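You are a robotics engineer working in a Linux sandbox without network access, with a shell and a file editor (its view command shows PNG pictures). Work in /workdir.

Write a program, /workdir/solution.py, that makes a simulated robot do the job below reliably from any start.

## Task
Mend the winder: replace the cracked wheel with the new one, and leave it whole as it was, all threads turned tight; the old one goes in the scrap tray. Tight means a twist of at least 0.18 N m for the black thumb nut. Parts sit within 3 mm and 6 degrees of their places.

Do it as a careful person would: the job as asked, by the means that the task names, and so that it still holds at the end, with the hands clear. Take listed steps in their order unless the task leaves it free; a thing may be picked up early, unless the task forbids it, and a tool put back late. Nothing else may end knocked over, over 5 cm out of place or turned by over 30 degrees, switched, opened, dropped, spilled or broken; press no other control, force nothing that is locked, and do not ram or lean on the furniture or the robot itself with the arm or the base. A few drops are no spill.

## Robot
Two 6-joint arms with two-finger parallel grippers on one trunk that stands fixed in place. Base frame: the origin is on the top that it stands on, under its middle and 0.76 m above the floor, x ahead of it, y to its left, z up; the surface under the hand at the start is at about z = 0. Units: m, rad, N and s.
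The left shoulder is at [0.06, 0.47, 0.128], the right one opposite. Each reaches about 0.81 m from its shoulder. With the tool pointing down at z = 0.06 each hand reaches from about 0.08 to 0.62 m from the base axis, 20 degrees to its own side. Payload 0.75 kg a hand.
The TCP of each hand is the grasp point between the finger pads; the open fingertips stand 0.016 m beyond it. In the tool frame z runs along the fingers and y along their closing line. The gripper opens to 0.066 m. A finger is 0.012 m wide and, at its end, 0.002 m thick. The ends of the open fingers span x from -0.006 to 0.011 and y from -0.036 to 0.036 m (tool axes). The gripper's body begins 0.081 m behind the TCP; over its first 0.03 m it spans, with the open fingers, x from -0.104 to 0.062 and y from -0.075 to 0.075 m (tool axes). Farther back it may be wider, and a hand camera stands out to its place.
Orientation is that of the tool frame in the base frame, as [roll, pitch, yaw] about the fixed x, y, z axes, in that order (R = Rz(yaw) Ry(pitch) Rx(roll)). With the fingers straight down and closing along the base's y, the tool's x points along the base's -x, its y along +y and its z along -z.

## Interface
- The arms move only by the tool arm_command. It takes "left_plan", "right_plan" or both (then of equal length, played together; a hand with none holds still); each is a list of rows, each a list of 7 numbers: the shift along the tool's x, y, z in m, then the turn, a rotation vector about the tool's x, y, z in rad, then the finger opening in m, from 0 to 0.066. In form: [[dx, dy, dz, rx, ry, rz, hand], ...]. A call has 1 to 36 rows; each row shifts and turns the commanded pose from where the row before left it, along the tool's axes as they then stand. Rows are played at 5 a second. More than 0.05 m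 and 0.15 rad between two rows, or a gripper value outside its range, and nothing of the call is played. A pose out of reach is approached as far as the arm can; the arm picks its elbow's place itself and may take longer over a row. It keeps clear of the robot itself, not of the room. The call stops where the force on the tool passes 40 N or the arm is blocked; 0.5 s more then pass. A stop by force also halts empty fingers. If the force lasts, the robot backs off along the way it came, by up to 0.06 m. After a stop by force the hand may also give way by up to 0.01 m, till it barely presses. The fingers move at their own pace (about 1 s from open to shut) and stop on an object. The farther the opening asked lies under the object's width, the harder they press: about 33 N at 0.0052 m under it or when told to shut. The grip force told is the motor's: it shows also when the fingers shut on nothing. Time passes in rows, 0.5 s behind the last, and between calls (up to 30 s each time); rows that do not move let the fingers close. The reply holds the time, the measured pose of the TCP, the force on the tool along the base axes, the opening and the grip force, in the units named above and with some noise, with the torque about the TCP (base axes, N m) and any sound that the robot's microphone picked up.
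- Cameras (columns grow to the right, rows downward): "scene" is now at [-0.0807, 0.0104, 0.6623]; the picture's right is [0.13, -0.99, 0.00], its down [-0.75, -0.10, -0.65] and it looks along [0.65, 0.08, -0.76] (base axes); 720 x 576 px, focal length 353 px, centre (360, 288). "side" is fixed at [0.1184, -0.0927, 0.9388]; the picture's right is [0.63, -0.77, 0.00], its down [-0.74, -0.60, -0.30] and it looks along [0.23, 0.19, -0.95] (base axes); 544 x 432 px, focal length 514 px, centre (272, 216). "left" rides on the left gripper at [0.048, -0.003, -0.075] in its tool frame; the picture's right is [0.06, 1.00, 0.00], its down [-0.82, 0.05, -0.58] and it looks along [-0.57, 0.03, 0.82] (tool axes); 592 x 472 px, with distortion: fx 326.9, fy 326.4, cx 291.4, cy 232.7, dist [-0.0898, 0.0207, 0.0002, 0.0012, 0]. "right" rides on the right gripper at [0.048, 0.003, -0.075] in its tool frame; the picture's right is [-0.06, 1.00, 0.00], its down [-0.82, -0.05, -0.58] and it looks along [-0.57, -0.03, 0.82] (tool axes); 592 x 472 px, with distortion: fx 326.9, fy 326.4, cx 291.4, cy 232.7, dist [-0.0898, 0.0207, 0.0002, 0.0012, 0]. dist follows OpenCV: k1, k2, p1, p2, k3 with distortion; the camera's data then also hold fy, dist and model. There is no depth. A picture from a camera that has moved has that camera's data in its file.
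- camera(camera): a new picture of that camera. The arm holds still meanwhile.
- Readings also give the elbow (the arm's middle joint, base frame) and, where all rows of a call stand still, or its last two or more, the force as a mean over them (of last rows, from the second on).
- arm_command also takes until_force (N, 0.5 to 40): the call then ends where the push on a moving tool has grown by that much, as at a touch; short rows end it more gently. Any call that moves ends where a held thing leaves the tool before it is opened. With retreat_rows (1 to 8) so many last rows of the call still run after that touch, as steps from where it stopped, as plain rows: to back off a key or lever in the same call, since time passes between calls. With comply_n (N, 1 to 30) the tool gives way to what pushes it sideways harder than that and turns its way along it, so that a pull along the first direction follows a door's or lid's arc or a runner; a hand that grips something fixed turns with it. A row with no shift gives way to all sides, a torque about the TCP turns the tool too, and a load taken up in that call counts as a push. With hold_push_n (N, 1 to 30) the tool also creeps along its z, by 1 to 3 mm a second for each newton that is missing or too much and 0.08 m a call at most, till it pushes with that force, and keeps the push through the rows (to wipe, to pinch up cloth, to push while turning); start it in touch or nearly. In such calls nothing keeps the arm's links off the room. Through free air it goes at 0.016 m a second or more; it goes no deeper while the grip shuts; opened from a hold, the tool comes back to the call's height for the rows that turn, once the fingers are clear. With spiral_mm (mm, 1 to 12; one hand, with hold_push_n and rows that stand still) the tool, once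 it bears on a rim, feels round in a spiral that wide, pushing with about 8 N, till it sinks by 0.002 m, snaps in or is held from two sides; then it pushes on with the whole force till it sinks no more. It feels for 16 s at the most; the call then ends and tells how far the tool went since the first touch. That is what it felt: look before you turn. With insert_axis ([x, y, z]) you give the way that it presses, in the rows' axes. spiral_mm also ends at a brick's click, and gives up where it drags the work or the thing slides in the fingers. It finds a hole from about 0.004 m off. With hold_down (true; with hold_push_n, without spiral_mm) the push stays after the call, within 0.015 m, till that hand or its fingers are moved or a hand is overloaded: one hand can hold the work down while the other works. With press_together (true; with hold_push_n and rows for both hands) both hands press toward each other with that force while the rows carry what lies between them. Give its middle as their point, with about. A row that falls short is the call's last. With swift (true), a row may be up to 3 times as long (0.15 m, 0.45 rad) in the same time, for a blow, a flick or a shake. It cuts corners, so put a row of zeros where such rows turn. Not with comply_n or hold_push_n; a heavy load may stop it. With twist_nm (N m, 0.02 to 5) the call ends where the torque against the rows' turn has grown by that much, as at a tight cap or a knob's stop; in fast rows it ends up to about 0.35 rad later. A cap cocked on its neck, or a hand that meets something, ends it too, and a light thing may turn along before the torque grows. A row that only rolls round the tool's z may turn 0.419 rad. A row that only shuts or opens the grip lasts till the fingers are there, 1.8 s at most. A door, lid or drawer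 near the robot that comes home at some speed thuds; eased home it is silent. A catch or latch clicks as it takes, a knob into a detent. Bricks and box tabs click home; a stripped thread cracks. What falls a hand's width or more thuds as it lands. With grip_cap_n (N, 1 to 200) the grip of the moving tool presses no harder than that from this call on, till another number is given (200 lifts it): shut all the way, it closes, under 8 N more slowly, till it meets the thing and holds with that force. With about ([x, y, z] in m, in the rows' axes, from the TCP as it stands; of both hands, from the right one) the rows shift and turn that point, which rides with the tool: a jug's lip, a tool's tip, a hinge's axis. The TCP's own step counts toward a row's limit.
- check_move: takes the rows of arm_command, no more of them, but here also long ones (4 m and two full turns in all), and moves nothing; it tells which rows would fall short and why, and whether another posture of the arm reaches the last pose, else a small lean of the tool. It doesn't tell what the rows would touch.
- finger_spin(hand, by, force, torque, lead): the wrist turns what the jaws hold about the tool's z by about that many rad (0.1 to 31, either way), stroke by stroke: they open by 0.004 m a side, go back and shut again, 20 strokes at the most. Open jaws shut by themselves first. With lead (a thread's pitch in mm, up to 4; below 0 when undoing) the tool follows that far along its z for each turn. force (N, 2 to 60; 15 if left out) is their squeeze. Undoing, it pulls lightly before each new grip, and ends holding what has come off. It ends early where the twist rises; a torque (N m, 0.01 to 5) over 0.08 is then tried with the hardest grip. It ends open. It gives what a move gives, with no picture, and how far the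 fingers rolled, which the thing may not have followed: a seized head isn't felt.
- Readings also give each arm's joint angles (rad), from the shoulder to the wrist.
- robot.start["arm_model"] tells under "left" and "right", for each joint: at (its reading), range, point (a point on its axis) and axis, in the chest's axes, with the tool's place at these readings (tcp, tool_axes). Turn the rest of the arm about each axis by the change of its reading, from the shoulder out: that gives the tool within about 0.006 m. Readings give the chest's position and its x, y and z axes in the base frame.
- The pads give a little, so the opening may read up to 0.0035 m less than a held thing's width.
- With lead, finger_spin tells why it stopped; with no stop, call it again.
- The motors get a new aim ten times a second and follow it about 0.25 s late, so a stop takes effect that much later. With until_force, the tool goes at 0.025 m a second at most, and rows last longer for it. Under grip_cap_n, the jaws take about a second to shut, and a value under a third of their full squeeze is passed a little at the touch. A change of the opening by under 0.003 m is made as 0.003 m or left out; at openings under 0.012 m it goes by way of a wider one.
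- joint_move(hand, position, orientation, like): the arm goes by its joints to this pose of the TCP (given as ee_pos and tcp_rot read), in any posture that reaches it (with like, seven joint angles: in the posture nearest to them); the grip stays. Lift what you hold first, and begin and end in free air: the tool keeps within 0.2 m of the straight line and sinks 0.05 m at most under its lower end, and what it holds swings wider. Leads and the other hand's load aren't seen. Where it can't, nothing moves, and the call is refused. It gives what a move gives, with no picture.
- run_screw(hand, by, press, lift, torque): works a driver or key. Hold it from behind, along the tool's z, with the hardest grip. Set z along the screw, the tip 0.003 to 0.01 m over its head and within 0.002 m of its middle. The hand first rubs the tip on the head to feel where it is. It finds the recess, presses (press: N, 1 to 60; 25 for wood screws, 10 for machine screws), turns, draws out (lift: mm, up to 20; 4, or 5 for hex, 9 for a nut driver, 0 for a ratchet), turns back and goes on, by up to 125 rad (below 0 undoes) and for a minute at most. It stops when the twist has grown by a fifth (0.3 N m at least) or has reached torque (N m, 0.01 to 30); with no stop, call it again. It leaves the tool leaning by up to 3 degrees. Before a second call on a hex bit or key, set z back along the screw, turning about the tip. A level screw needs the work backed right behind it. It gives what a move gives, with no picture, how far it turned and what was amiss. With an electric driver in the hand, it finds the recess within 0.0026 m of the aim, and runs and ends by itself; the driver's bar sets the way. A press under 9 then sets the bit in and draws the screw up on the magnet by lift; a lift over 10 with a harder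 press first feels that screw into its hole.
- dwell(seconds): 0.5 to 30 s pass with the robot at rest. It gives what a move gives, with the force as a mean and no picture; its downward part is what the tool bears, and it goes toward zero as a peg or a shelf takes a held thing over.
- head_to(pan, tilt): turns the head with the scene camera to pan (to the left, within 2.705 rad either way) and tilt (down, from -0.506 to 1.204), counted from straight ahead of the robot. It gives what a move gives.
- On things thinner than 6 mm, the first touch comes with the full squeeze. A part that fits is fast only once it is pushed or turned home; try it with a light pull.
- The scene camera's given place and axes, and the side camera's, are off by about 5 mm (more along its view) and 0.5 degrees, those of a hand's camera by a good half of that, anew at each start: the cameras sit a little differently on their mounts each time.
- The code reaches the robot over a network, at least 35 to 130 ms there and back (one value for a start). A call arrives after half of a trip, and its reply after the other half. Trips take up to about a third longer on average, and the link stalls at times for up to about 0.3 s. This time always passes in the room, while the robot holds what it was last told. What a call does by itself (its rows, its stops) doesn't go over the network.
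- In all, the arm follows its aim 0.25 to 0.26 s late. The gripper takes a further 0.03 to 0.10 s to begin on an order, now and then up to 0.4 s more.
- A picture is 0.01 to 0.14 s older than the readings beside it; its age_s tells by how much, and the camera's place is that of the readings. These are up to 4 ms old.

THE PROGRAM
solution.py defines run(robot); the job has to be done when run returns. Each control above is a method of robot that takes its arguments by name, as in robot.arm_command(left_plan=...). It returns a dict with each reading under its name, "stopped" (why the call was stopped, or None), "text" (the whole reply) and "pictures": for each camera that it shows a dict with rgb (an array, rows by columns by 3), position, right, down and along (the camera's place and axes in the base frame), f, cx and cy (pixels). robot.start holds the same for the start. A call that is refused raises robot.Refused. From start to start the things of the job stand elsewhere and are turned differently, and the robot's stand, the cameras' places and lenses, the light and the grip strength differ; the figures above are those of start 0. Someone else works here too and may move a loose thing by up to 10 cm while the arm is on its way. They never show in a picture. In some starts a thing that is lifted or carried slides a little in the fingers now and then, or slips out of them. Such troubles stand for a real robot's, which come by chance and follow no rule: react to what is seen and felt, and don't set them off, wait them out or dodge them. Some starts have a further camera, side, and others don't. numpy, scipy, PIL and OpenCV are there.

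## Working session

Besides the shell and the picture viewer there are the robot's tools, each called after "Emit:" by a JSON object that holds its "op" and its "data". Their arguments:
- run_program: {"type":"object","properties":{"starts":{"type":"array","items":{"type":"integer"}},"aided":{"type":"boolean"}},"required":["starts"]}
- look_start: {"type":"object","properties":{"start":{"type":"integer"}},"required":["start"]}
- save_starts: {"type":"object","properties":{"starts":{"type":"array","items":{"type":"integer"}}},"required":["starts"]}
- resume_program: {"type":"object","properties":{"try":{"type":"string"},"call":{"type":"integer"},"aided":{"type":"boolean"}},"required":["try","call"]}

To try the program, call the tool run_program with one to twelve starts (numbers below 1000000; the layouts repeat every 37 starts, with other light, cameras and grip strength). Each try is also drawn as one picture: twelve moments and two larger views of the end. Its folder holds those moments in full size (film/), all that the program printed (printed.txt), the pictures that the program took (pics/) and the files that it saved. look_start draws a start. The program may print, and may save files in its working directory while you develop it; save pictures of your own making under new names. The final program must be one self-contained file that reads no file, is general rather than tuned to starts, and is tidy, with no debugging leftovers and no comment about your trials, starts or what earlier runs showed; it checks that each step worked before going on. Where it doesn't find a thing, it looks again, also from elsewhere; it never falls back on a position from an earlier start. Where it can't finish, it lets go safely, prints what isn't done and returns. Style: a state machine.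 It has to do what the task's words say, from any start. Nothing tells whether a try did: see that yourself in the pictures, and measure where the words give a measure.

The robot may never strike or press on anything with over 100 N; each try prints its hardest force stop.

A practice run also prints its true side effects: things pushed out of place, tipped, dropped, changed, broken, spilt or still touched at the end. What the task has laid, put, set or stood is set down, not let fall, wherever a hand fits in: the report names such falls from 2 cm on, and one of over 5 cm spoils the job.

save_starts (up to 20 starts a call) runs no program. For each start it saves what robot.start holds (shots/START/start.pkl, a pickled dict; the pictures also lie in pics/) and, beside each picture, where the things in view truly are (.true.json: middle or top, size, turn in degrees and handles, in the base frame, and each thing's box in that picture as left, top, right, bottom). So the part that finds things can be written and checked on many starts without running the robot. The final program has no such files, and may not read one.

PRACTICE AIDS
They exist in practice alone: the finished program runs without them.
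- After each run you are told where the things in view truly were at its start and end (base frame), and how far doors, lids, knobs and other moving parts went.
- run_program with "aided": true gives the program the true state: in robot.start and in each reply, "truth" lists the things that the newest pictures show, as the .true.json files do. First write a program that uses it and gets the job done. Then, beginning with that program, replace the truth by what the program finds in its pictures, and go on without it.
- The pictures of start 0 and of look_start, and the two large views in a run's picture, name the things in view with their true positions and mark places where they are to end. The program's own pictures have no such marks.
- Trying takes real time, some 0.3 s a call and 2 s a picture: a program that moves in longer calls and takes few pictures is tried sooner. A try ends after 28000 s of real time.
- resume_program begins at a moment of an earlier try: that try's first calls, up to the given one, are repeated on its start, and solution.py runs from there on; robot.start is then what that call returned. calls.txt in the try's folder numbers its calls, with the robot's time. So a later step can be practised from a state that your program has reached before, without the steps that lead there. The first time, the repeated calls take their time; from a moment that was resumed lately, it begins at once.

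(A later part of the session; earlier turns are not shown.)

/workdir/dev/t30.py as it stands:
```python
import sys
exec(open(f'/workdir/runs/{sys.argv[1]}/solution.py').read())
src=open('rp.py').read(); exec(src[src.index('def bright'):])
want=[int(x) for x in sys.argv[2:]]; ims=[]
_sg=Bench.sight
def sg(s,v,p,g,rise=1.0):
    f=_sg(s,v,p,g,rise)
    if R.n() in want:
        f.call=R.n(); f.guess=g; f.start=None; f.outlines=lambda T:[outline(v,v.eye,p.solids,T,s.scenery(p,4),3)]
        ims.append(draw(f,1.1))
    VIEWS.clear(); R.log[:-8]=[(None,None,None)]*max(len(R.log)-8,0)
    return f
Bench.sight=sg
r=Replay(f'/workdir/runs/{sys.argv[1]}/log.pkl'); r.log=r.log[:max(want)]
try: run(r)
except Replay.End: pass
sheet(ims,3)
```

Emit:
{"op": "run_program", "data": {"starts": [147,148,149,150,151,152,153,154,155,156,157,158]}}

```text
start 147: the program ran to its end; ended at 975 s after 647 calls; force stops 0; side effects: none; picture: runs/029_start147/film.png
truly, at the start (base frame, m): crank wheel middle [0.265, 0.111, 0.047], turned -90.0 degrees; winder spindle middle [0.265, 0.017, 0.046], turned -90.0 degrees; teal bobbin middle [0.265, 0.017, 0.056], turned -90.0 degrees; teal cotton reel middle [0.265, -0.038, 0.046], turned -90.0 degrees; new wheel middle [0.245, -0.135, 0.022], turned -90.0 degrees; steel bridge middle [0.265, 0.05, 0.056], turned -90.0 degrees; black thumb nut middle [0.224, 0.05, 0.067], turned -90.0 degrees; black thumb nut middle [0.306, 0.05, 0.067], turned -90.0 degrees; cracked wheel middle [0.265, 0.05, 0.039], turned -90.0 degrees; scrap tray top [0.27, 0.245, 0.013], turned -90.0 degrees; scrap tray middle [0.27, 0.245, 0.02], turned -90.0 degrees; bobbin winder middle [0.265, 0.05, 0.042], turned -90.0 degrees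; beige work board middle [0.29, 0.05, 0.012], turned -90.0 degrees; leaflet middle [0.623, 0.01, 0.133], turned -92.0 degrees; crumpled tissue middle [0.568, 0.321, 0.008], its own corners [[0.56, 0.345, 0.0], [0.55, 0.309, 0.0], [0.576, 0.301, 0.0], [0.591, 0.337, 0.0]], 56% lying open; bottle cap middle [0.609, 0.405, 0.185], turned -78.0 degrees
truly, at the end (base frame, m): crank wheel middle [0.264, 0.113, 0.047], turned -90.0 degrees; winder spindle middle [0.264, 0.019, 0.046], turned -90.0 degrees; teal bobbin middle [0.264, 0.019, 0.056], turned -90.0 degrees; teal cotton reel middle [0.264, -0.036, 0.046], turned -90.0 degrees; new wheel middle [0.264, 0.052, 0.039], turned 68.0 degrees; steel bridge middle [0.265, 0.053, 0.056], turned -90.0 degrees; black thumb nut middle [0.223, 0.052, 0.067], turned 16.0 degrees; black thumb nut middle [0.305, 0.052, 0.067], turned -150.0 degrees; cracked wheel middle [0.268, 0.246, 0.026], turned 46.0 degrees; scrap tray top [0.27, 0.245, 0.013], turned -90.0 degrees; wrist strap middle [0.226, -0.38, 0.002]; charging cable plug middle [0.275, -0.398, 0.003], turned -54.0 degrees; scrap tray middle [0.27, 0.245, 0.02], turned -90.0 degrees; power bank middle [0.311, -0.465, 0.012], turned -101.0 degrees; handwritten list middle [0.344, 0.527, 0.0], its own corners [[0.217, 0.541, 0.0], [0.288, 0.412, 0.0], [0.472, 0.512, 0.0], [0.401, 0.642, 0.0]], 100% lying open; charging cable middle [0.415, -0.459, 0.014]
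The far nut is tight, at about 0.34 N m.
The near nut is tight, at about 0.31 N m.
The winder is mended and the cracked wheel lies in the scrap tray.

start 148: the program ran to its end; ended at 885 s after 619 calls; force stops 0; side effects: none; picture: runs/029_start148/film.png
truly, at the start (base frame, m): crank wheel middle [0.315, 0.061, 0.047], turned -90.0 degrees; winder spindle middle [0.315, -0.033, 0.046], turned -90.0 degrees; teal bobbin middle [0.315, -0.033, 0.056], turned -90.0 degrees; teal cotton reel middle [0.315, -0.088, 0.046], turned -90.0 degrees; new wheel middle [0.295, -0.185, 0.022], turned -90.0 degrees; steel bridge middle [0.315, 0.0, 0.056], turned -90.0 degrees; black thumb nut middle [0.274, 0.0, 0.067], turned -90.0 degrees; black thumb nut middle [0.356, 0.0, 0.067], turned -90.0 degrees; cracked wheel middle [0.315, 0.0, 0.039], turned -90.0 degrees; scrap tray top [0.32, 0.195, 0.013], turned -90.0 degrees; scrap tray middle [0.32, 0.195, 0.02], turned -90.0 degrees; bobbin winder middle [0.315, 0.0, 0.042], turned -90.0 degrees; beige work board middle [0.34, 0.0, 0.012], turned -90.0 degrees; leaflet middle [0.63, -0.071, 0.133], turned -103.0 degrees; wrist strap middle [0.276, -0.43, 0.002]; charging cable plug middle [0.325, -0.448, 0.003], turned -54.0 degrees
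truly, at the end (base frame, m): crank wheel middle [0.315, 0.062, 0.047], turned -90.0 degrees; winder spindle middle [0.315, -0.032, 0.046], turned -90.0 degrees; teal bobbin middle [0.315, -0.032, 0.056], turned -90.0 degrees; teal cotton reel middle [0.315, -0.087, 0.046], turned -90.0 degrees; new wheel middle [0.315, 0.001, 0.039], turned 67.0 degrees; steel bridge middle [0.316, 0.001, 0.056], turned -90.0 degrees; black thumb nut middle [0.274, 0.001, 0.067], turned -6.0 degrees; black thumb nut middle [0.356, 0.001, 0.067], turned -150.0 degrees; cracked wheel middle [0.317, 0.196, 0.026], turned 46.0 degrees; scrap tray top [0.32, 0.195, 0.013], turned -90.0 degrees; wrist strap middle [0.276, -0.43, 0.002]; charging cable plug middle [0.325, -0.448, 0.003], turned -54.0 degrees; scrap tray middle [0.32, 0.195, 0.02], turned -90.0 degrees; power bank middle [0.361, -0.515, 0.012], turned -101.0 degrees; handwritten list middle [0.394, 0.477, 0.0], its own corners [[0.267, 0.492, 0.0], [0.338, 0.362, 0.0], [0.522, 0.463, 0.0], [0.451, 0.592, 0.0]], 100% lying open; charging cable middle [0.465, -0.509, 0.014]
truly, parts that move: blue door tag turns from -35 (shut) to 35 (open) degrees: -0 at the start, -0 to -0 on the way, -0 at the end
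The far nut is tight, at about 0.37 N m.
The near nut is tight, at about 0.33 N m.
The winder is mended and the cracked wheel lies in the scrap tray.

start 149: the program ran to its end; ended at 911 s after 619 calls; force stops 0; side effects: none; picture: runs/029_start149/film.png
truly, at the start (base frame, m): crank wheel middle [0.315, 0.061, 0.047], turned -90.0 degrees; winder spindle middle [0.315, -0.033, 0.046], turned -90.0 degrees; teal bobbin middle [0.315, -0.033, 0.056], turned -90.0 degrees; teal cotton reel middle [0.315, -0.088, 0.046], turned -90.0 degrees; new wheel middle [0.295, -0.185, 0.022], turned -90.0 degrees; steel bridge middle [0.315, 0.0, 0.056], turned -90.0 degrees; black thumb nut middle [0.274, 0.0, 0.067], turned -90.0 degrees; black thumb nut middle [0.356, 0.0, 0.067], turned -90.0 degrees; cracked wheel middle [0.315, 0.0, 0.039], turned -90.0 degrees; scrap tray top [0.32, 0.195, 0.013], turned -90.0 degrees; scrap tray middle [0.32, 0.195, 0.02], turned -90.0 degrees; bobbin winder middle [0.315, 0.0, 0.042], turned -90.0 degrees; beige work board middle [0.34, 0.0, 0.012], turned -90.0 degrees; leaflet middle [0.598, -0.068, 0.133], turned -91.0 degrees; crumpled tissue middle [0.618, 0.271, 0.008], its own corners [[0.61, 0.295, 0.0], [0.6, 0.259, 0.0], [0.626, 0.251, 0.0], [0.641, 0.287, 0.0]], 56% lying open; wrist strap middle [0.276, -0.43, 0.002]
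truly, at the end (base frame, m): crank wheel middle [0.315, 0.063, 0.047], turned -90.0 degrees; winder spindle middle [0.315, -0.03, 0.046], turned -90.0 degrees; teal bobbin middle [0.315, -0.03, 0.056], turned -90.0 degrees; teal cotton reel middle [0.314, -0.086, 0.046], turned -90.0 degrees; new wheel middle [0.315, 0.002, 0.039], turned 45.0 degrees; steel bridge middle [0.315, 0.002, 0.056], turned -90.0 degrees; black thumb nut middle [0.274, 0.003, 0.067], turned 37.0 degrees; black thumb nut middle [0.356, 0.002, 0.067], turned 168.0 degrees; cracked wheel middle [0.318, 0.197, 0.026], turned 46.0 degrees; scrap tray top [0.32, 0.195, 0.013], turned -90.0 degrees; wrist strap middle [0.276, -0.43, 0.002]; charging cable plug middle [0.325, -0.448, 0.003], turned -54.0 degrees; scrap tray middle [0.32, 0.195, 0.02], turned -90.0 degrees; power bank middle [0.361, -0.515, 0.012], turned -101.0 degrees; handwritten list middle [0.394, 0.477, 0.0], its own corners [[0.267, 0.491, 0.0], [0.338, 0.362, 0.0], [0.522, 0.462, 0.0], [0.451, 0.592, 0.0]], 100% lying open; charging cable middle [0.465, -0.509, 0.014]
truly, parts that move: blue door tag turns from -35 (shut) to 35 (open) degrees: -0 at the start, -0 to -0 on the way, -0 at the end
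The far nut is tight, at about 0.28 N m.
The near nut is tight, at about 0.28 N m.
The winder is mended and the cracked wheel lies in the scrap tray.

start 150: the program ran to its end; ended at 1000 s after 623 calls; force stops 0; side effects: none; picture: runs/029_start150/film.png
truly, at the start (base frame, m): crank wheel middle [0.315, 0.061, 0.047], turned -90.0 degrees; winder spindle middle [0.315, -0.033, 0.046], turned -90.0 degrees; teal bobbin middle [0.315, -0.033, 0.056], turned -90.0 degrees; teal cotton reel middle [0.315, -0.088, 0.046], turned -90.0 degrees; new wheel middle [0.295, -0.185, 0.022], turned -90.0 degrees; steel bridge middle [0.315, 0.0, 0.056], turned -90.0 degrees; black thumb nut middle [0.274, 0.0, 0.067], turned -90.0 degrees; black thumb nut middle [0.356, 0.0, 0.067], turned -90.0 degrees; cracked wheel middle [0.315, 0.0, 0.039], turned -90.0 degrees; scrap tray top [0.32, 0.195, 0.013], turned -90.0 degrees; bobbin winder middle [0.315, 0.0, 0.042], turned -90.0 degrees; scrap tray middle [0.32, 0.195, 0.02], turned -90.0 degrees; sewing thread middle [0.263, -0.218, 0.0]; beige work board middle [0.34, 0.0, 0.012], turned -90.0 degrees; leaflet middle [0.63, -0.083, 0.133], turned -89.0 degrees; wrist strap middle [0.276, -0.43, 0.002]
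truly, at the end (base frame, m): crank wheel middle [0.315, 0.06, 0.047], turned -90.0 degrees; winder spindle middle [0.316, -0.033, 0.046], turned -90.0 degrees; teal bobbin middle [0.316, -0.033, 0.056], turned -90.0 degrees; teal cotton reel middle [0.316, -0.089, 0.046], turned -90.0 degrees; new wheel middle [0.316, -0.001, 0.039], turned 66.0 degrees; steel bridge middle [0.316, -0.001, 0.056], turned -90.0 degrees; black thumb nut middle [0.274, -0.001, 0.067], turned 51.0 degrees; black thumb nut middle [0.356, -0.001, 0.067], turned -131.0 degrees; cracked wheel middle [0.316, 0.194, 0.026], turned 45.0 degrees; scrap tray top [0.32, 0.195, 0.013], turned -90.0 degrees; wrist strap middle [0.276, -0.43, 0.002]; charging cable plug middle [0.325, -0.448, 0.003], turned -54.0 degrees; sewing thread middle [0.263, -0.218, 0.0]; scrap tray middle [0.32, 0.195, 0.02], turned -90.0 degrees; power bank middle [0.361, -0.515, 0.012], turned -101.0 degrees; handwritten list middle [0.394, 0.477, 0.0], its own corners [[0.267, 0.491, 0.0], [0.338, 0.362, 0.0], [0.522, 0.462, 0.0], [0.451, 0.592, 0.0]], 100% lying open
truly, parts that move: blue door tag turns from -35 (shut) to 35 (open) degrees: -0 at the start, -0 to -0 on the way, -0 at the end
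Setback in scrap_wheel: the left arm was stopped: stopped in row 23 (left hand): the held thing left the tool; the commanded pose is now the measured one.
Setback in fit_bridge: the right arm was stopped: stopped in row 16 (right hand): the held thing left the tool; the commanded pose is now the measured one.
The far nut is tight, at about 0.29 N m.
The near nut is tight, at about 0.32 N m.
The winder is mended and the cracked wheel lies in the scrap tray.

start 151: the program ran to its end; ended at 886 s after 616 calls; force stops 0; side effects: none; picture: runs/029_start151/film.png
truly, at the start (base frame, m): crank wheel middle [0.315, 0.061, 0.047], turned -90.0 degrees; winder spindle middle [0.315, -0.033, 0.046], turned -90.0 degrees; teal bobbin middle [0.315, -0.033, 0.056], turned -90.0 degrees; teal cotton reel middle [0.315, -0.088, 0.046], turned -90.0 degrees; new wheel middle [0.295, -0.185, 0.022], turned -90.0 degrees; steel bridge middle [0.315, 0.0, 0.056], turned -90.0 degrees; black thumb nut middle [0.274, 0.0, 0.067], turned -90.0 degrees; black thumb nut middle [0.356, 0.0, 0.067], turned -90.0 degrees; cracked wheel middle [0.315, 0.0, 0.039], turned -90.0 degrees; scrap tray top [0.32, 0.195, 0.013], turned -90.0 degrees; scrap tray middle [0.32, 0.195, 0.02], turned -90.0 degrees; sewing thread middle [0.263, -0.217, 0.0]; bobbin winder middle [0.315, 0.0, 0.042], turned -90.0 degrees; beige work board middle [0.34, 0.0, 0.012], turned -90.0 degrees; leaflet middle [0.624, -0.054, 0.133], turned -99.0 degrees; wrist strap middle [0.276, -0.43, 0.002]
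truly, at the end (base frame, m): crank wheel middle [0.315, 0.062, 0.047], turned -91.0 degrees; winder spindle middle [0.314, -0.032, 0.046], turned -91.0 degrees; teal bobbin middle [0.314, -0.032, 0.056], turned -91.0 degrees; teal cotton reel middle [0.314, -0.087, 0.046], turned -91.0 degrees; new wheel middle [0.315, 0.001, 0.039], turned 67.0 degrees; steel bridge middle [0.315, 0.0, 0.056], turned -91.0 degrees; black thumb nut middle [0.273, 0.001, 0.067], turned 25.0 degrees; black thumb nut middle [0.355, 0.0, 0.067], turned -169.0 degrees; cracked wheel middle [0.319, 0.194, 0.026], turned 46.0 degrees; scrap tray top [0.32, 0.195, 0.013], turned -90.0 degrees; wrist strap middle [0.276, -0.43, 0.002]; charging cable plug middle [0.325, -0.448, 0.003], turned -54.0 degrees; sewing thread middle [0.263, -0.217, 0.0]; scrap tray middle [0.32, 0.195, 0.02], turned -90.0 degrees; power bank middle [0.361, -0.515, 0.012], turned -101.0 degrees; handwritten list middle [0.394, 0.477, 0.0], its own corners [[0.267, 0.491, 0.0], [0.338, 0.362, 0.0], [0.522, 0.462, 0.0], [0.451, 0.592, 0.0]], 100% lying open
truly, parts that move: blue door tag turns from -35 (shut) to 35 (open) degrees: -0 at the start, -0 to -0 on the way, -0 at the end
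The far nut is tight, at about 0.31 N m.
The near nut is tight, at about 0.37 N m.
The winder is mended and the cracked wheel lies in the scrap tray.

start 152: the program ran to its end; ended at 902 s after 622 calls; force stops 0; side effects: none; picture: runs/029_start152/film.png
truly, at the start (base frame, m): crank wheel middle [0.315, 0.061, 0.047], turned -90.0 degrees; winder spindle middle [0.315, -0.033, 0.046], turned -90.0 degrees; teal bobbin middle [0.315, -0.033, 0.056], turned -90.0 degrees; teal cotton reel middle [0.315, -0.088, 0.046], turned -90.0 degrees; new wheel middle [0.295, -0.185, 0.022], turned -90.0 degrees; steel bridge middle [0.315, 0.0, 0.056], turned -90.0 degrees; black thumb nut middle [0.274, 0.0, 0.067], turned -90.0 degrees; black thumb nut middle [0.356, 0.0, 0.067], turned -90.0 degrees; cracked wheel middle [0.315, 0.0, 0.039], turned -90.0 degrees; scrap tray top [0.32, 0.195, 0.013], turned -90.0 degrees; scrap tray middle [0.32, 0.195, 0.02], turned -90.0 degrees; bobbin winder middle [0.315, 0.0, 0.042], turned -90.0 degrees; beige work board middle [0.34, 0.0, 0.012], turned -90.0 degrees; leaflet middle [0.645, -0.076, 0.133], turned -102.0 degrees; wrist strap middle [0.276, -0.43, 0.002]; charging cable plug middle [0.325, -0.448, 0.003], turned -54.0 degrees
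truly, at the end (base frame, m): crank wheel middle [0.316, 0.059, 0.047], turned -90.0 degrees; winder spindle middle [0.316, -0.034, 0.046], turned -90.0 degrees; teal bobbin middle [0.316, -0.034, 0.056], turned -90.0 degrees; teal cotton reel middle [0.316, -0.09, 0.046], turned -90.0 degrees; new wheel middle [0.316, -0.002, 0.039], turned 67.0 degrees; steel bridge middle [0.315, -0.001, 0.056], turned -90.0 degrees; black thumb nut middle [0.275, -0.002, 0.067], turned 70.0 degrees; black thumb nut middle [0.357, -0.002, 0.067], turned -175.0 degrees; cracked wheel middle [0.317, 0.196, 0.026], turned 45.0 degrees; scrap tray top [0.321, 0.194, 0.013], turned -90.0 degrees; wrist strap middle [0.276, -0.43, 0.002]; charging cable plug middle [0.325, -0.448, 0.003], turned -54.0 degrees; scrap tray middle [0.321, 0.194, 0.02], turned -90.0 degrees; power bank middle [0.361, -0.515, 0.012], turned -101.0 degrees; handwritten list middle [0.394, 0.477, 0.0], its own corners [[0.267, 0.491, 0.0], [0.338, 0.362, 0.0], [0.522, 0.462, 0.0], [0.451, 0.592, 0.0]], 100% lying open; charging cable middle [0.465, -0.509, 0.014]
truly, parts that move: blue door tag turns from -35 (shut) to 35 (open) degrees: -0 at the start, -0 to -0 on the way, -0 at the end
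The far nut is tight, at about 0.35 N m.
The near nut is tight, at about 0.31 N m.
The winder is mended and the cracked wheel lies in the scrap tray.

start 153: the program ran to its end; ended at 976 s after 654 calls; force stops 0; side effects: none; picture: runs/029_start153/film.png
truly, at the start (base frame, m): crank wheel middle [0.265, 0.061, 0.047], turned -90.0 degrees; winder spindle middle [0.265, -0.033, 0.046], turned -90.0 degrees; teal bobbin middle [0.265, -0.033, 0.056], turned -90.0 degrees; teal cotton reel middle [0.265, -0.088, 0.046], turned -90.0 degrees; new wheel middle [0.245, -0.185, 0.022], turned -90.0 degrees; steel bridge middle [0.265, 0.0, 0.056], turned -90.0 degrees; black thumb nut middle [0.224, 0.0, 0.067], turned -90.0 degrees; black thumb nut middle [0.306, 0.0, 0.067], turned -90.0 degrees; cracked wheel middle [0.265, 0.0, 0.039], turned -90.0 degrees; scrap tray top [0.27, 0.195, 0.013], turned -90.0 degrees; scrap tray middle [0.27, 0.195, 0.02], turned -90.0 degrees; bobbin winder middle [0.265, 0.0, 0.042], turned -90.0 degrees; beige work board middle [0.29, 0.0, 0.012], turned -90.0 degrees; leaflet middle [0.58, -0.09, 0.133], turned -96.0 degrees; bottle cap middle [0.609, 0.355, 0.185], turned -78.0 degrees; crumpled tissue middle [0.568, 0.271, 0.008], its own corners [[0.56, 0.295, 0.0], [0.55, 0.259, 0.0], [0.576, 0.251, 0.0], [0.591, 0.287, 0.0]], 56% lying open
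truly, at the end (base frame, m): crank wheel middle [0.264, 0.064, 0.047], turned -90.0 degrees; winder spindle middle [0.264, -0.03, 0.046], turned -90.0 degrees; teal bobbin middle [0.264, -0.03, 0.056], turned -90.0 degrees; teal cotton reel middle [0.264, -0.085, 0.046], turned -90.0 degrees; new wheel middle [0.264, 0.003, 0.039], turned 67.0 degrees; steel bridge middle [0.265, 0.003, 0.056], turned -90.0 degrees; black thumb nut middle [0.223, 0.003, 0.067], turned 39.0 degrees; black thumb nut middle [0.305, 0.003, 0.067], turned -170.0 degrees; cracked wheel middle [0.27, 0.198, 0.026], turned 45.0 degrees; scrap tray top [0.27, 0.195, 0.013], turned -90.0 degrees; wrist strap middle [0.226, -0.43, 0.002]; charging cable plug middle [0.275, -0.448, 0.003], turned -54.0 degrees; scrap tray middle [0.27, 0.195, 0.02], turned -90.0 degrees; power bank middle [0.311, -0.515, 0.012], turned -101.0 degrees; handwritten list middle [0.344, 0.477, 0.0], its own corners [[0.217, 0.491, 0.0], [0.288, 0.362, 0.0], [0.472, 0.462, 0.0], [0.401, 0.592, 0.0]], 100% lying open; charging cable middle [0.415, -0.509, 0.014]
truly, parts that move: blue door tag turns from -35 (shut) to 35 (open) degrees: -0 at the start, -0 to -0 on the way, -0 at the end
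Setback in fit_wheel: the right arm was stopped: stopped in row 6 (right hand): the held thing left the tool; the commanded pose is now the measured one.
The far nut is tight, at about 0.30 N m.
The near nut is tight, at about 0.34 N m.
The winder is mended and the cracked wheel lies in the scrap tray.

start 154: the program ran to its end; ended at 983 s after 651 calls; force stops 0; side effects: none; picture: runs/029_start154/film.png
truly, at the start (base frame, m): crank wheel middle [0.265, 0.061, 0.047], turned -90.0 degrees; winder spindle middle [0.265, -0.033, 0.046], turned -90.0 degrees; teal bobbin middle [0.265, -0.033, 0.056], turned -90.0 degrees; teal cotton reel middle [0.265, -0.088, 0.046], turned -90.0 degrees; new wheel middle [0.245, -0.185, 0.022], turned -90.0 degrees; steel bridge middle [0.265, 0.0, 0.056], turned -90.0 degrees; black thumb nut middle [0.224, 0.0, 0.067], turned -90.0 degrees; black thumb nut middle [0.306, 0.0, 0.067], turned -90.0 degrees; cracked wheel middle [0.265, 0.0, 0.039], turned -90.0 degrees; scrap tray top [0.27, 0.195, 0.013], turned -90.0 degrees; bobbin winder middle [0.265, 0.0, 0.042], turned -90.0 degrees; beige work board middle [0.29, 0.0, 0.012], turned -90.0 degrees; leaflet middle [0.558, -0.147, 0.133], turned -86.0 degrees; scrap tray middle [0.27, 0.195, 0.02], turned -90.0 degrees; bottle cap middle [0.609, 0.355, 0.185], turned -78.0 degrees; crumpled tissue middle [0.568, 0.271, 0.008], its own corners [[0.56, 0.295, 0.0], [0.55, 0.259, 0.0], [0.576, 0.251, 0.0], [0.591, 0.287, 0.0]], 56% lying open
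truly, at the end (base frame, m): crank wheel middle [0.266, 0.059, 0.047], turned -90.0 degrees; winder spindle middle [0.266, -0.034, 0.046], turned -90.0 degrees; teal bobbin middle [0.266, -0.034, 0.056], turned -90.0 degrees; teal cotton reel middle [0.266, -0.09, 0.046], turned -90.0 degrees; new wheel middle [0.266, -0.002, 0.039], turned 67.0 degrees; steel bridge middle [0.266, -0.002, 0.056], turned -90.0 degrees; black thumb nut middle [0.225, -0.002, 0.067], turned 80.0 degrees; black thumb nut middle [0.307, -0.002, 0.067], turned -130.0 degrees; cracked wheel middle [0.269, 0.194, 0.026], turned 46.0 degrees; scrap tray top [0.27, 0.194, 0.013], turned -90.0 degrees; wrist strap middle [0.226, -0.43, 0.002]; charging cable plug middle [0.275, -0.448, 0.003], turned -54.0 degrees; scrap tray middle [0.271, 0.194, 0.02], turned -90.0 degrees; power bank middle [0.311, -0.515, 0.012], turned -101.0 degrees; handwritten list middle [0.344, 0.477, 0.0], its own corners [[0.217, 0.491, 0.0], [0.288, 0.362, 0.0], [0.472, 0.462, 0.0], [0.401, 0.592, 0.0]], 100% lying open; charging cable middle [0.415, -0.509, 0.014]
Setback in fit_wheel: the new wheel is not where it was.
The far nut is tight, at about 0.25 N m.
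The near nut is tight, at about 0.31 N m.
The winder is mended and the cracked wheel lies in the scrap tray.

start 155: the program ran to its end; ended at 895 s after 601 calls; force stops 0; side effects: none; picture: runs/029_start155/film.png
truly, at the start (base frame, m): crank wheel middle [0.315, 0.061, 0.047], turned -90.0 degrees; winder spindle middle [0.315, -0.033, 0.046], turned -90.0 degrees; teal bobbin middle [0.315, -0.033, 0.056], turned -90.0 degrees; teal cotton reel middle [0.315, -0.088, 0.046], turned -90.0 degrees; new wheel middle [0.295, -0.185, 0.022], turned -90.0 degrees; steel bridge middle [0.315, 0.0, 0.056], turned -90.0 degrees; black thumb nut middle [0.274, 0.0, 0.067], turned -90.0 degrees; black thumb nut middle [0.356, 0.0, 0.067], turned -90.0 degrees; cracked wheel middle [0.315, 0.0, 0.039], turned -90.0 degrees; scrap tray top [0.32, 0.195, 0.013], turned -90.0 degrees; scrap tray middle [0.32, 0.195, 0.02], turned -90.0 degrees; bobbin winder middle [0.315, 0.0, 0.042], turned -90.0 degrees; beige work board middle [0.34, 0.0, 0.012], turned -90.0 degrees; leaflet middle [0.647, -0.094, 0.133], turned -81.0 degrees; wrist strap middle [0.276, -0.43, 0.002]; crumpled tissue middle [0.618, 0.271, 0.008], its own corners [[0.61, 0.295, 0.0], [0.6, 0.259, 0.0], [0.626, 0.251, 0.0], [0.641, 0.287, 0.0]], 56% lying open
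truly, at the end (base frame, m): crank wheel middle [0.315, 0.062, 0.047], turned -90.0 degrees; winder spindle middle [0.314, -0.032, 0.046], turned -90.0 degrees; teal bobbin middle [0.314, -0.032, 0.056], turned -90.0 degrees; teal cotton reel middle [0.314, -0.087, 0.046], turned -90.0 degrees; new wheel middle [0.315, 0.001, 0.039], turned 67.0 degrees; steel bridge middle [0.314, 0.001, 0.056], turned -90.0 degrees; black thumb nut middle [0.274, 0.001, 0.067], turned 67.0 degrees; black thumb nut middle [0.356, 0.001, 0.067], turned -129.0 degrees; cracked wheel middle [0.317, 0.196, 0.026], turned 45.0 degrees; scrap tray top [0.32, 0.195, 0.013], turned -90.0 degrees; wrist strap middle [0.276, -0.43, 0.002]; charging cable plug middle [0.325, -0.448, 0.003], turned -54.0 degrees; scrap tray middle [0.32, 0.195, 0.02], turned -90.0 degrees; power bank middle [0.361, -0.515, 0.012], turned -101.0 degrees; handwritten list middle [0.394, 0.477, 0.0], its own corners [[0.267, 0.491, 0.0], [0.338, 0.362, 0.0], [0.522, 0.462, 0.0], [0.451, 0.592, 0.0]], 100% lying open; charging cable middle [0.465, -0.509, 0.014]
truly, parts that move: blue door tag turns from -35 (shut) to 35 (open) degrees: -0 at the start, -0 to -0 on the way, -0 at the end
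The far nut is tight, at about 0.28 N m.
The near nut is tight, at about 0.30 N m.
The winder is mended and the cracked wheel lies in the scrap tray.

start 156: the program ran to its end; ended at 865 s after 612 calls; force stops 0; side effects: none; picture: runs/029_start156/film.png
truly, at the start (base frame, m): crank wheel middle [0.315, 0.061, 0.047], turned -90.0 degrees; winder spindle middle [0.315, -0.033, 0.046], turned -90.0 degrees; teal bobbin middle [0.315, -0.033, 0.056], turned -90.0 degrees; teal cotton reel middle [0.315, -0.088, 0.046], turned -90.0 degrees; new wheel middle [0.295, -0.185, 0.022], turned -90.0 degrees; steel bridge middle [0.315, 0.0, 0.056], turned -90.0 degrees; black thumb nut middle [0.274, 0.0, 0.067], turned -90.0 degrees; black thumb nut middle [0.356, 0.0, 0.067], turned -90.0 degrees; cracked wheel middle [0.315, 0.0, 0.039], turned -90.0 degrees; scrap tray top [0.32, 0.195, 0.013], turned -90.0 degrees; scrap tray middle [0.32, 0.195, 0.02], turned -90.0 degrees; bobbin winder middle [0.315, 0.0, 0.042], turned -90.0 degrees; beige work board middle [0.34, 0.0, 0.012], turned -90.0 degrees; leaflet middle [0.643, -0.057, 0.133], turned -76.0 degrees; crumpled tissue middle [0.618, 0.271, 0.008], its own corners [[0.61, 0.295, 0.0], [0.6, 0.259, 0.0], [0.626, 0.251, 0.0], [0.641, 0.287, 0.0]], 56% lying open; wrist strap middle [0.276, -0.43, 0.002]
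truly, at the end (base frame, m): crank wheel middle [0.315, 0.06, 0.047], turned -90.0 degrees; winder spindle middle [0.315, -0.033, 0.046], turned -90.0 degrees; teal bobbin middle [0.315, -0.033, 0.056], turned -90.0 degrees; teal cotton reel middle [0.315, -0.088, 0.046], turned -90.0 degrees; new wheel middle [0.315, -0.001, 0.039], turned 67.0 degrees; steel bridge middle [0.315, 0.0, 0.056], turned -90.0 degrees; black thumb nut middle [0.274, 0.0, 0.067], turned -12.0 degrees; black thumb nut middle [0.356, -0.001, 0.067], turned -141.0 degrees; cracked wheel middle [0.318, 0.196, 0.026], turned 45.0 degrees; scrap tray top [0.32, 0.195, 0.013], turned -90.0 degrees; wrist strap middle [0.276, -0.43, 0.002]; charging cable plug middle [0.325, -0.448, 0.003], turned -54.0 degrees; scrap tray middle [0.32, 0.195, 0.02], turned -90.0 degrees; power bank middle [0.361, -0.515, 0.012], turned -101.0 degrees; handwritten list middle [0.394, 0.477, 0.0], its own corners [[0.267, 0.491, 0.0], [0.338, 0.362, 0.0], [0.522, 0.462, 0.0], [0.451, 0.592, 0.0]], 100% lying open; charging cable middle [0.465, -0.509, 0.014]
truly, parts that move: blue door tag turns from -35 (shut) to 35 (open) degrees: -0 at the start, -0 to -0 on the way, -0 at the end
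The far nut is tight, at about 0.34 N m.
The near nut is tight, at about 0.32 N m.
The winder is mended and the cracked wheel lies in the scrap tray.

start 157: the program ran to its end; ended at 927 s after 630 calls; force stops 0; side effects: none; picture: runs/029_start157/film.png
truly, at the start (base frame, m): crank wheel middle [0.315, 0.061, 0.047], turned -90.0 degrees; winder spindle middle [0.315, -0.033, 0.046], turned -90.0 degrees; teal bobbin middle [0.315, -0.033, 0.056], turned -90.0 degrees; teal cotton reel middle [0.315, -0.088, 0.046], turned -90.0 degrees; new wheel middle [0.295, -0.185, 0.022], turned -90.0 degrees; steel bridge middle [0.315, 0.0, 0.056], turned -90.0 degrees; black thumb nut middle [0.274, 0.0, 0.067], turned -90.0 degrees; black thumb nut middle [0.356, 0.0, 0.067], turned -90.0 degrees; cracked wheel middle [0.315, 0.0, 0.039], turned -90.0 degrees; scrap tray top [0.32, 0.195, 0.013], turned -90.0 degrees; bobbin winder middle [0.315, 0.0, 0.042], turned -90.0 degrees; scrap tray middle [0.32, 0.195, 0.02], turned -90.0 degrees; beige work board middle [0.34, 0.0, 0.012], turned -90.0 degrees; wrist strap middle [0.276, -0.43, 0.002]; charging cable plug middle [0.325, -0.448, 0.003], turned -54.0 degrees; leaflet middle [0.683, -0.038, 0.133], turned -92.0 degrees
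truly, at the end (base frame, m): crank wheel middle [0.315, 0.061, 0.047], turned -89.0 degrees; winder spindle middle [0.316, -0.032, 0.046], turned -89.0 degrees; teal bobbin middle [0.316, -0.032, 0.056], turned -89.0 degrees; teal cotton reel middle [0.317, -0.088, 0.046], turned -89.0 degrees; new wheel middle [0.316, 0.0, 0.039], turned 68.0 degrees; steel bridge middle [0.316, 0.0, 0.056], turned -89.0 degrees; black thumb nut middle [0.275, 0.0, 0.067], turned 2.0 degrees; black thumb nut middle [0.357, 0.001, 0.067], turned -134.0 degrees; cracked wheel middle [0.317, 0.196, 0.026], turned 46.0 degrees; scrap tray top [0.32, 0.194, 0.013], turned -90.0 degrees; wrist strap middle [0.276, -0.43, 0.002]; charging cable plug middle [0.325, -0.448, 0.003], turned -54.0 degrees; scrap tray middle [0.32, 0.194, 0.02], turned -90.0 degrees; power bank middle [0.361, -0.515, 0.012], turned -101.0 degrees; handwritten list middle [0.394, 0.477, 0.0], its own corners [[0.267, 0.491, 0.0], [0.338, 0.362, 0.0], [0.522, 0.462, 0.0], [0.451, 0.592, 0.0]], 100% lying open; charging cable middle [0.465, -0.509, 0.014]
truly, parts that move: blue door tag turns from -35 (shut) to 35 (open) degrees: -0 at the start, -0 to -0 on the way, -0 at the end
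The far nut is tight, at about 0.33 N m.
The near nut is tight, at about 0.31 N m.
The winder is mended and the cracked wheel lies in the scrap tray.

start 158: the program ran to its end; ended at 891 s after 609 calls; force stops 0; side effects: none; picture: runs/029_start158/film.png
truly, at the start (base frame, m): crank wheel middle [0.315, 0.061, 0.047], turned -90.0 degrees; winder spindle middle [0.315, -0.033, 0.046], turned -90.0 degrees; teal bobbin middle [0.315, -0.033, 0.056], turned -90.0 degrees; teal cotton reel middle [0.315, -0.088, 0.046], turned -90.0 degrees; new wheel middle [0.295, -0.185, 0.022], turned -90.0 degrees; steel bridge middle [0.315, 0.0, 0.056], turned -90.0 degrees; black thumb nut middle [0.274, 0.0, 0.067], turned -90.0 degrees; black thumb nut middle [0.356, 0.0, 0.067], turned -90.0 degrees; cracked wheel middle [0.315, 0.0, 0.039], turned -90.0 degrees; scrap tray top [0.32, 0.195, 0.013], turned -90.0 degrees; scrap tray middle [0.32, 0.195, 0.02], turned -90.0 degrees; bobbin winder middle [0.315, 0.0, 0.042], turned -90.0 degrees; beige work board middle [0.34, 0.0, 0.012], turned -90.0 degrees; leaflet middle [0.633, -0.105, 0.133], turned -94.0 degrees; wrist strap middle [0.276, -0.43, 0.002]; charging cable plug middle [0.325, -0.448, 0.003], turned -54.0 degrees
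truly, at the end (base frame, m): crank wheel middle [0.315, 0.062, 0.047], turned -90.0 degrees; winder spindle middle [0.315, -0.031, 0.046], turned -90.0 degrees; teal bobbin middle [0.315, -0.031, 0.056], turned -90.0 degrees; teal cotton reel middle [0.314, -0.086, 0.046], turned -90.0 degrees; new wheel middle [0.315, 0.002, 0.039], turned 67.0 degrees; steel bridge middle [0.314, 0.002, 0.056], turned -90.0 degrees; black thumb nut middle [0.274, 0.002, 0.067], turned -15.0 degrees; black thumb nut middle [0.356, 0.001, 0.067], turned -149.0 degrees; cracked wheel middle [0.318, 0.197, 0.026], turned 46.0 degrees; scrap tray top [0.32, 0.195, 0.013], turned -90.0 degrees; wrist strap middle [0.276, -0.43, 0.002]; charging cable plug middle [0.325, -0.448, 0.003], turned -54.0 degrees; scrap tray middle [0.32, 0.195, 0.02], turned -90.0 degrees; power bank middle [0.361, -0.515, 0.012], turned -101.0 degrees; handwritten list middle [0.394, 0.477, 0.0], its own corners [[0.267, 0.491, 0.0], [0.338, 0.362, 0.0], [0.522, 0.462, 0.0], [0.451, 0.592, 0.0]], 100% lying open; charging cable middle [0.465, -0.509, 0.014]
truly, parts that move: blue door tag turns from -35 (shut) to 35 (open) degrees: -0 at the start, -0 to -0 on the way, -0 at the end
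The far nut is tight, at about 0.28 N m.
The near nut is tight, at about 0.37 N m.
The winder is mended and the cracked wheel lies in the scrap tray.
```

```bash
cd /workdir; python3 dev/odd.py 029 | cut -c1-210
```

```text
## 029_start147 winder shares [0.45 0.66 0.89] counts [  5. 198.]
  61   124  line_up: 10 calls miss [ 0.6 -0.2] h -2.4
## 029_start148 winder shares [0.44 0.51 0.9 ] counts [  7. 187.]
  51   100  line_up: 9 calls miss [-0.5 -0.1] h -3.0
## 029_start149 winder shares [0.56 0.8  0.93] counts [ 10.  216.5]
 197   380  sight: new wheel 1.00/145 [ -25.3 -185.1    7.9]/-1.57 from [ -20. -186.    9.]/-1.57
## 029_start150 winder shares [0.58 0.69 0.88] counts [ 29. 202.]
 161   321 !! arm_command stopped in row 23 (left hand): the held thing left the tool; the commanded pose is now the measured one ['stopped in row 23 (left hand): the held thing left the tool; the com
 179   360  locate: cracked wheel round [  0.3 194.2] -> [  1.5 193.   13.8]/0.00 :: 404 [  1.5 193.   13.8]/0.00 | 404 [  1.5 193.   13.8]/0.00 | 404 [  1.5 193.   13.8]/0.00 | 404 [  1.5 193.   13.8
 224   462  !! arm_command stopped in row 16 (right hand): the held thing left the tool; the commanded pose is now the measured one ['stopped in row 16 (right hand): the held thing left the tool; the 
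 224   462  TROUBLE in carry_off the right arm was stopped: stopped in row 16 (right hand): the held thing left the tool; the commanded pose is now the measured one
 243   505  locate: bridge round [-86.2  34.3] -> [-95.4  31.9   9.2]/1.55 :: 566 [-95.4  31.9   9.2]/1.55 | 444 [-96.9  31.8  13. ]/1.55/t20 | 433 [-94.4  31.8   9. ]/1.55/t19 | 208 [-95.8  17.4   9.
## 029_start151 winder shares [0.73 0.87 0.96] counts [ 22. 206.]
 153   299  look 0.89/226 0.89/226 1.00/22 jump [0. 0. 0.] tip [ 87.2 200.6  22.8] yaw -1.57 tilt 0.9 gap 19.1 held [-0.3 -0.   3.8] [-0.2  0.8  0. ]
## 029_start152 winder shares [0.47 0.77 0.92] counts [ 12. 215.]
 204   389  sight: new wheel 0.99/148 [ -12.7 -186.6    8.2]/-1.57 from [ -20. -186.    9.]/-1.57
 228   429  look 0.81/123 jump [2.3 4.5 0.2] tip [-85.6  45.7  89.9] yaw 1.57 tilt 0.5 gap 27.6
## 029_start153 winder shares [0.55 0.74 0.86] counts [  6. 182.]
 212   400  !! arm_command stopped in row 6 (right hand): the held thing left the tool; the commanded pose is now the measured one ['stopped in row 6 (right hand): the held thing left the tool; the co
 212   400  TROUBLE in carry_off the right arm was stopped: stopped in row 6 (right hand): the held thing left the tool; the commanded pose is now the measured one
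 231   440  locate: new wheel round [ -20.6 -190.2] -> [ -18.5 -186.3    9.2]/-0.00 :: 625 [ -18.5 -186.3    9.2]/-0.00 | 625 [ -18.5 -186.3    9.2]/-0.00 | 625 [ -18.5 -186.3    9.2]/-0.00 | 622 [ -1
 297   580  line_up: 9 calls miss [ 1.3 -0.5] h 14.6
## 029_start154 winder shares [0.33 0.74 0.9 ] counts [  6. 210.]
 205   392  sight: new wheel 0.00/14 [ -15.7 -185.2    9.1]/-1.57 from [ -20. -182.    9.]/-1.57
 205   392  TROUBLE in approach the new wheel is not where it was
 222   429  locate: new wheel round [ -20. -182.] -> [ -20.3 -184.2    9.1]/-1.57 :: 308 [ -20.3 -184.2    9.1]/-1.57 | 294 [ -20.3 -184.2    9.1]/0.00 | 64 [ -20.4 -184.1   19.7]/-1.57/t180 | 64 [ -2
 236   473   look 1.00/142 1.00/142 0.18/38 0.85/181 0.85/181 0.83/179 0.85/181 jump [ 6.8 -2.7  0.1] tip [ 9.1 -1.9 99.4] yaw 1.17 tilt 0.9 gap 16.7 held [ 0.1 -0.1  1.5] [ 0.4 -0.4 -0. ]
## 029_start155 winder shares [0.62 0.71 0.91] counts [ 35.  212.5]
  69   151  look 0.87/69 0.88/70 0.00/0 jump [0. 0. 0.] tip [-79.9 122.8  28.1] yaw 2.35 tilt 1.4 gap 24.7 held [-2.9  0.1  6. ] [-0.7 -1.  -0. ]
## 029_start156 winder shares [0.33 0.59 0.92] counts [ 14.  200.5]
 217   404  sight: bridge 0.38/105 [-87.3  -6.4   7.7]/1.57 from [-87.1  -6.6   7.8]/1.57
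 385   616  line_up: 8 calls miss [ 1.1 -0.4] h -0.4
## 029_start157 winder shares [0.5  0.71 0.92] counts [  5. 219.]
## 029_start158 winder shares [0.69 0.73 0.91] counts [ 25. 197.]
```

```bash
cd /workdir; awk '$1>=190 && $1<=240' runs/029_start154/trace.txt | cut -c1-200; cd dev; python3 t30.py 029_start154 200 201 202 203 204 205
```

```text
 190   363  sink: to 13.0 at [  4.5 194.5  14.9]
 190   363  let_go cracked wheel
 194   368 look 0.00/0 jump [0. 0. 0.] tip [  6.1 195.6  55. ] yaw 0.79 tilt 1.6 gap 27.7
 194   368 sight: cracked wheel 0.98/173 [  4.2 193.8  14.8]/0.79 from [  4.5 194.5  14.9]/0.79
 195   368 look 0.00/0 jump [0. 0. 0.] tip [  6.1 195.6  55. ] yaw 0.79 tilt 1.6 gap 27.7
 195   368 sight: scrap tray 0.91/214 [  5.7 193.9  10.3]/0.00 from [  5.7 194.1  10.2]/0.00
 195   368 ===== fit_wheel
 195   368 rest left
 197   374 calibrate right
 199   379  look 0.88/351 0.39/150 0.88/351 0.88/350 jump [ 1.3  8.8 -0.6] tip [ -3.5  -3.8 145.8] yaw 0.06 tilt 2.3 gap 66.1
 201   384  look 0.97/278 0.97/278 0.97/278 0.40/115 jump [1.1 0.4 0.5] tip [  1.    0.3 120.2] yaw 1.50 tilt 1.1 gap 66.1
 203   388  look 0.95/371 0.95/371 0.95/371 0.95/371 jump [-1.3 -0.3 -1.8] tip [ -1.    0.7 102.5] yaw 0.00 tilt 0.4 gap 66.1
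 203   388  sight_fingers: right True 1.00/84 1.00/84 1.00/84 1.00/84 [-1.  -0.7  0.3]
 203   388 approach right new wheel True
 205   392  look 0.00/0 jump [0. 0. 0.] tip [ -21.1 -181.7   88.1] yaw -1.56 tilt 0.6 gap 28.1
 205   392  sight: new wheel 0.00/14 [ -15.7 -185.2    9.1]/-1.57 from [ -20. -182.    9.]/-1.57
 205   392  candidates: new wheel ['[ -10. -186.    9.]/-1.57']
 205   392  TROUBLE in approach the new wheel is not where it was
 205   392 ===== recover
 205   392 ===== survey
 205   392 rest right
 206   397 rest left
 208   398 overview: 0.96/160 [266.    9.7  -1. ]/-0.00
 208   398 ===== search
 208   398 hunt new wheel
 208   398  candidates: new wheel ['[ -20. -184.    9.]/-1.57']
 208   398  calibrate right
 210   406   look 0.98/330 0.98/330 0.39/128 0.36/131 jump [10.4  5.3  1.1] tip [  3.2  -5.2 155.7] yaw 0.03 tilt 0.2 gap 66.1
 212   410   look 1.00/281 1.00/281 1.00/281 1.00/281 jump [-0.8  0.3  0.1] tip [ -1.5   1.8 125.8] yaw 1.50 tilt 0.3 gap 66.1
 214   414   look 0.95/373 0.95/373 0.95/373 0.95/373 jump [ 0.1 -0.   0.1] tip [ -1.6   1.6 107.2] yaw 0.01 tilt 0.2 gap 66.1
 216   418  look 0.33/6 jump [0. 0. 0.] tip [ -21.7 -180.5  122.8] yaw -1.00 tilt 0.2 gap 66.1
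 218   421  look 0.40/42 jump [0. 0. 0.] tip [ -18.8 -182.5  122.9] yaw 0.40 tilt 0.1 gap 66.1
 220   425  look 0.27/55 0.97/196 0.97/196 0.97/196 0.92/184 jump [-8.4  1.8 -1.3] tip [ -28.  -180.5  121.7] yaw 1.80 tilt 0.1 gap 66.1
 222   429  look 0.97/197 jump [-0.8 -0.9 -0.3] tip [ -22.  -184.5  124.2] yaw -3.10 tilt 0.1 gap 66.1
 222   429  locate: new wheel round [ -20. -182.] -> [ -20.3 -184.2    9.1]/-1.57 :: 308 [ -20.3 -184.2    9.1]/-1.57 | 294 [ -20.3 -184.2    9.1]/0.00 | 64 [ -20.4 -184.1   19.7]/-1.57/t180 | 64 [ -2
 222   429 ===== tidy
 222   429 ===== fit_wheel
 222   429 approach right new wheel True
 225   453  look 0.00/0 jump [0. 0. 0.] tip [ -19.9 -185.7   90.8] yaw -1.57 tilt 0.4 gap 28.1
 225   453  sight: new wheel 0.95/140 [ -20.4 -184.     8.5]/-1.57 from [ -20.3 -184.2    9.1]/-1.57
 228   456  look 0.00/0 jump [0. 0. 0.] tip [ -20.4 -184.8   38.3] yaw -1.57 tilt 0.1 gap 28.1
 228   456  sight: new wheel 0.88/155 [ -19.6 -184.6    8.1]/-1.57 from [ -20.4 -184.     8.5]/-1.57
 228   456  candidates: new wheel ['[ -18.4 -184.     9. ]/-1.57']
 229   458  line_up: 1 calls miss [ 0.5 -0.4] h 14.3
 230   458  look 0.00/0 jump [0. 0. 0.] tip [ -18.  -182.5   35.9] yaw -1.57 tilt 2.4 gap 28.1
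 230   458  sight: new wheel 0.88/151 [ -19.7 -184.3    8.1]/-1.57 from [ -19.6 -184.6    8.1]/-1.57
 230   458  candidates: new wheel ['[ -19.6 -184.6    9. ]/-1.57']
 231   461  sink: to 21.6 at [ -20.3 -186.3   23.7]
 232   462 close: tip [ -19.4 -186.5   23.8] yaw -1.57 tilt 0.3 gap 16.7 roll 2.64 M -0.05
 232   462 carry_off right new wheel
 234   467  look 0.98/136 0.98/136 0.00/0 jump [0. 0. 0.] tip [ -18.8 -185.9  100.8] yaw -1.57 tilt 0.1 gap 16.7 held [-0.2 -0.2  1.6] [ 0.4 -0.3  0. ]
 234   467 slide_home new wheel
 234   467  slip_on new wheel
 236   473   look 1.00/142 1.00/142 0.18/38 0.85/181 0.85/181 0.83/179 0.85/181 jump [ 6.8 -2.7  0.1] tip [ 9.1 -1.9 99.4] yaw 1.17 tilt 0.9 gap 16.7 held [ 0.1 -0.1  1.5] [ 0.4 -0.4 -0. ]
 238   475   look 1.00/142 1.00/142 0.74/163 jump [0.1 0.1 0.2] tip [ 1.4  3.1 81.5] yaw 1.18 tilt 0.7 gap 16.7 held [ 0.1 -0.1  1.5] [ 0.4 -0.5 -0. ]
 238   475   line_up: 0 calls miss [-0.2 -0.1] h 7.6
 239   477   sink: to 59.0 at [ 0.1 -0.5 53.8]
Setback in fit_wheel: the new wheel is not where it was.
```

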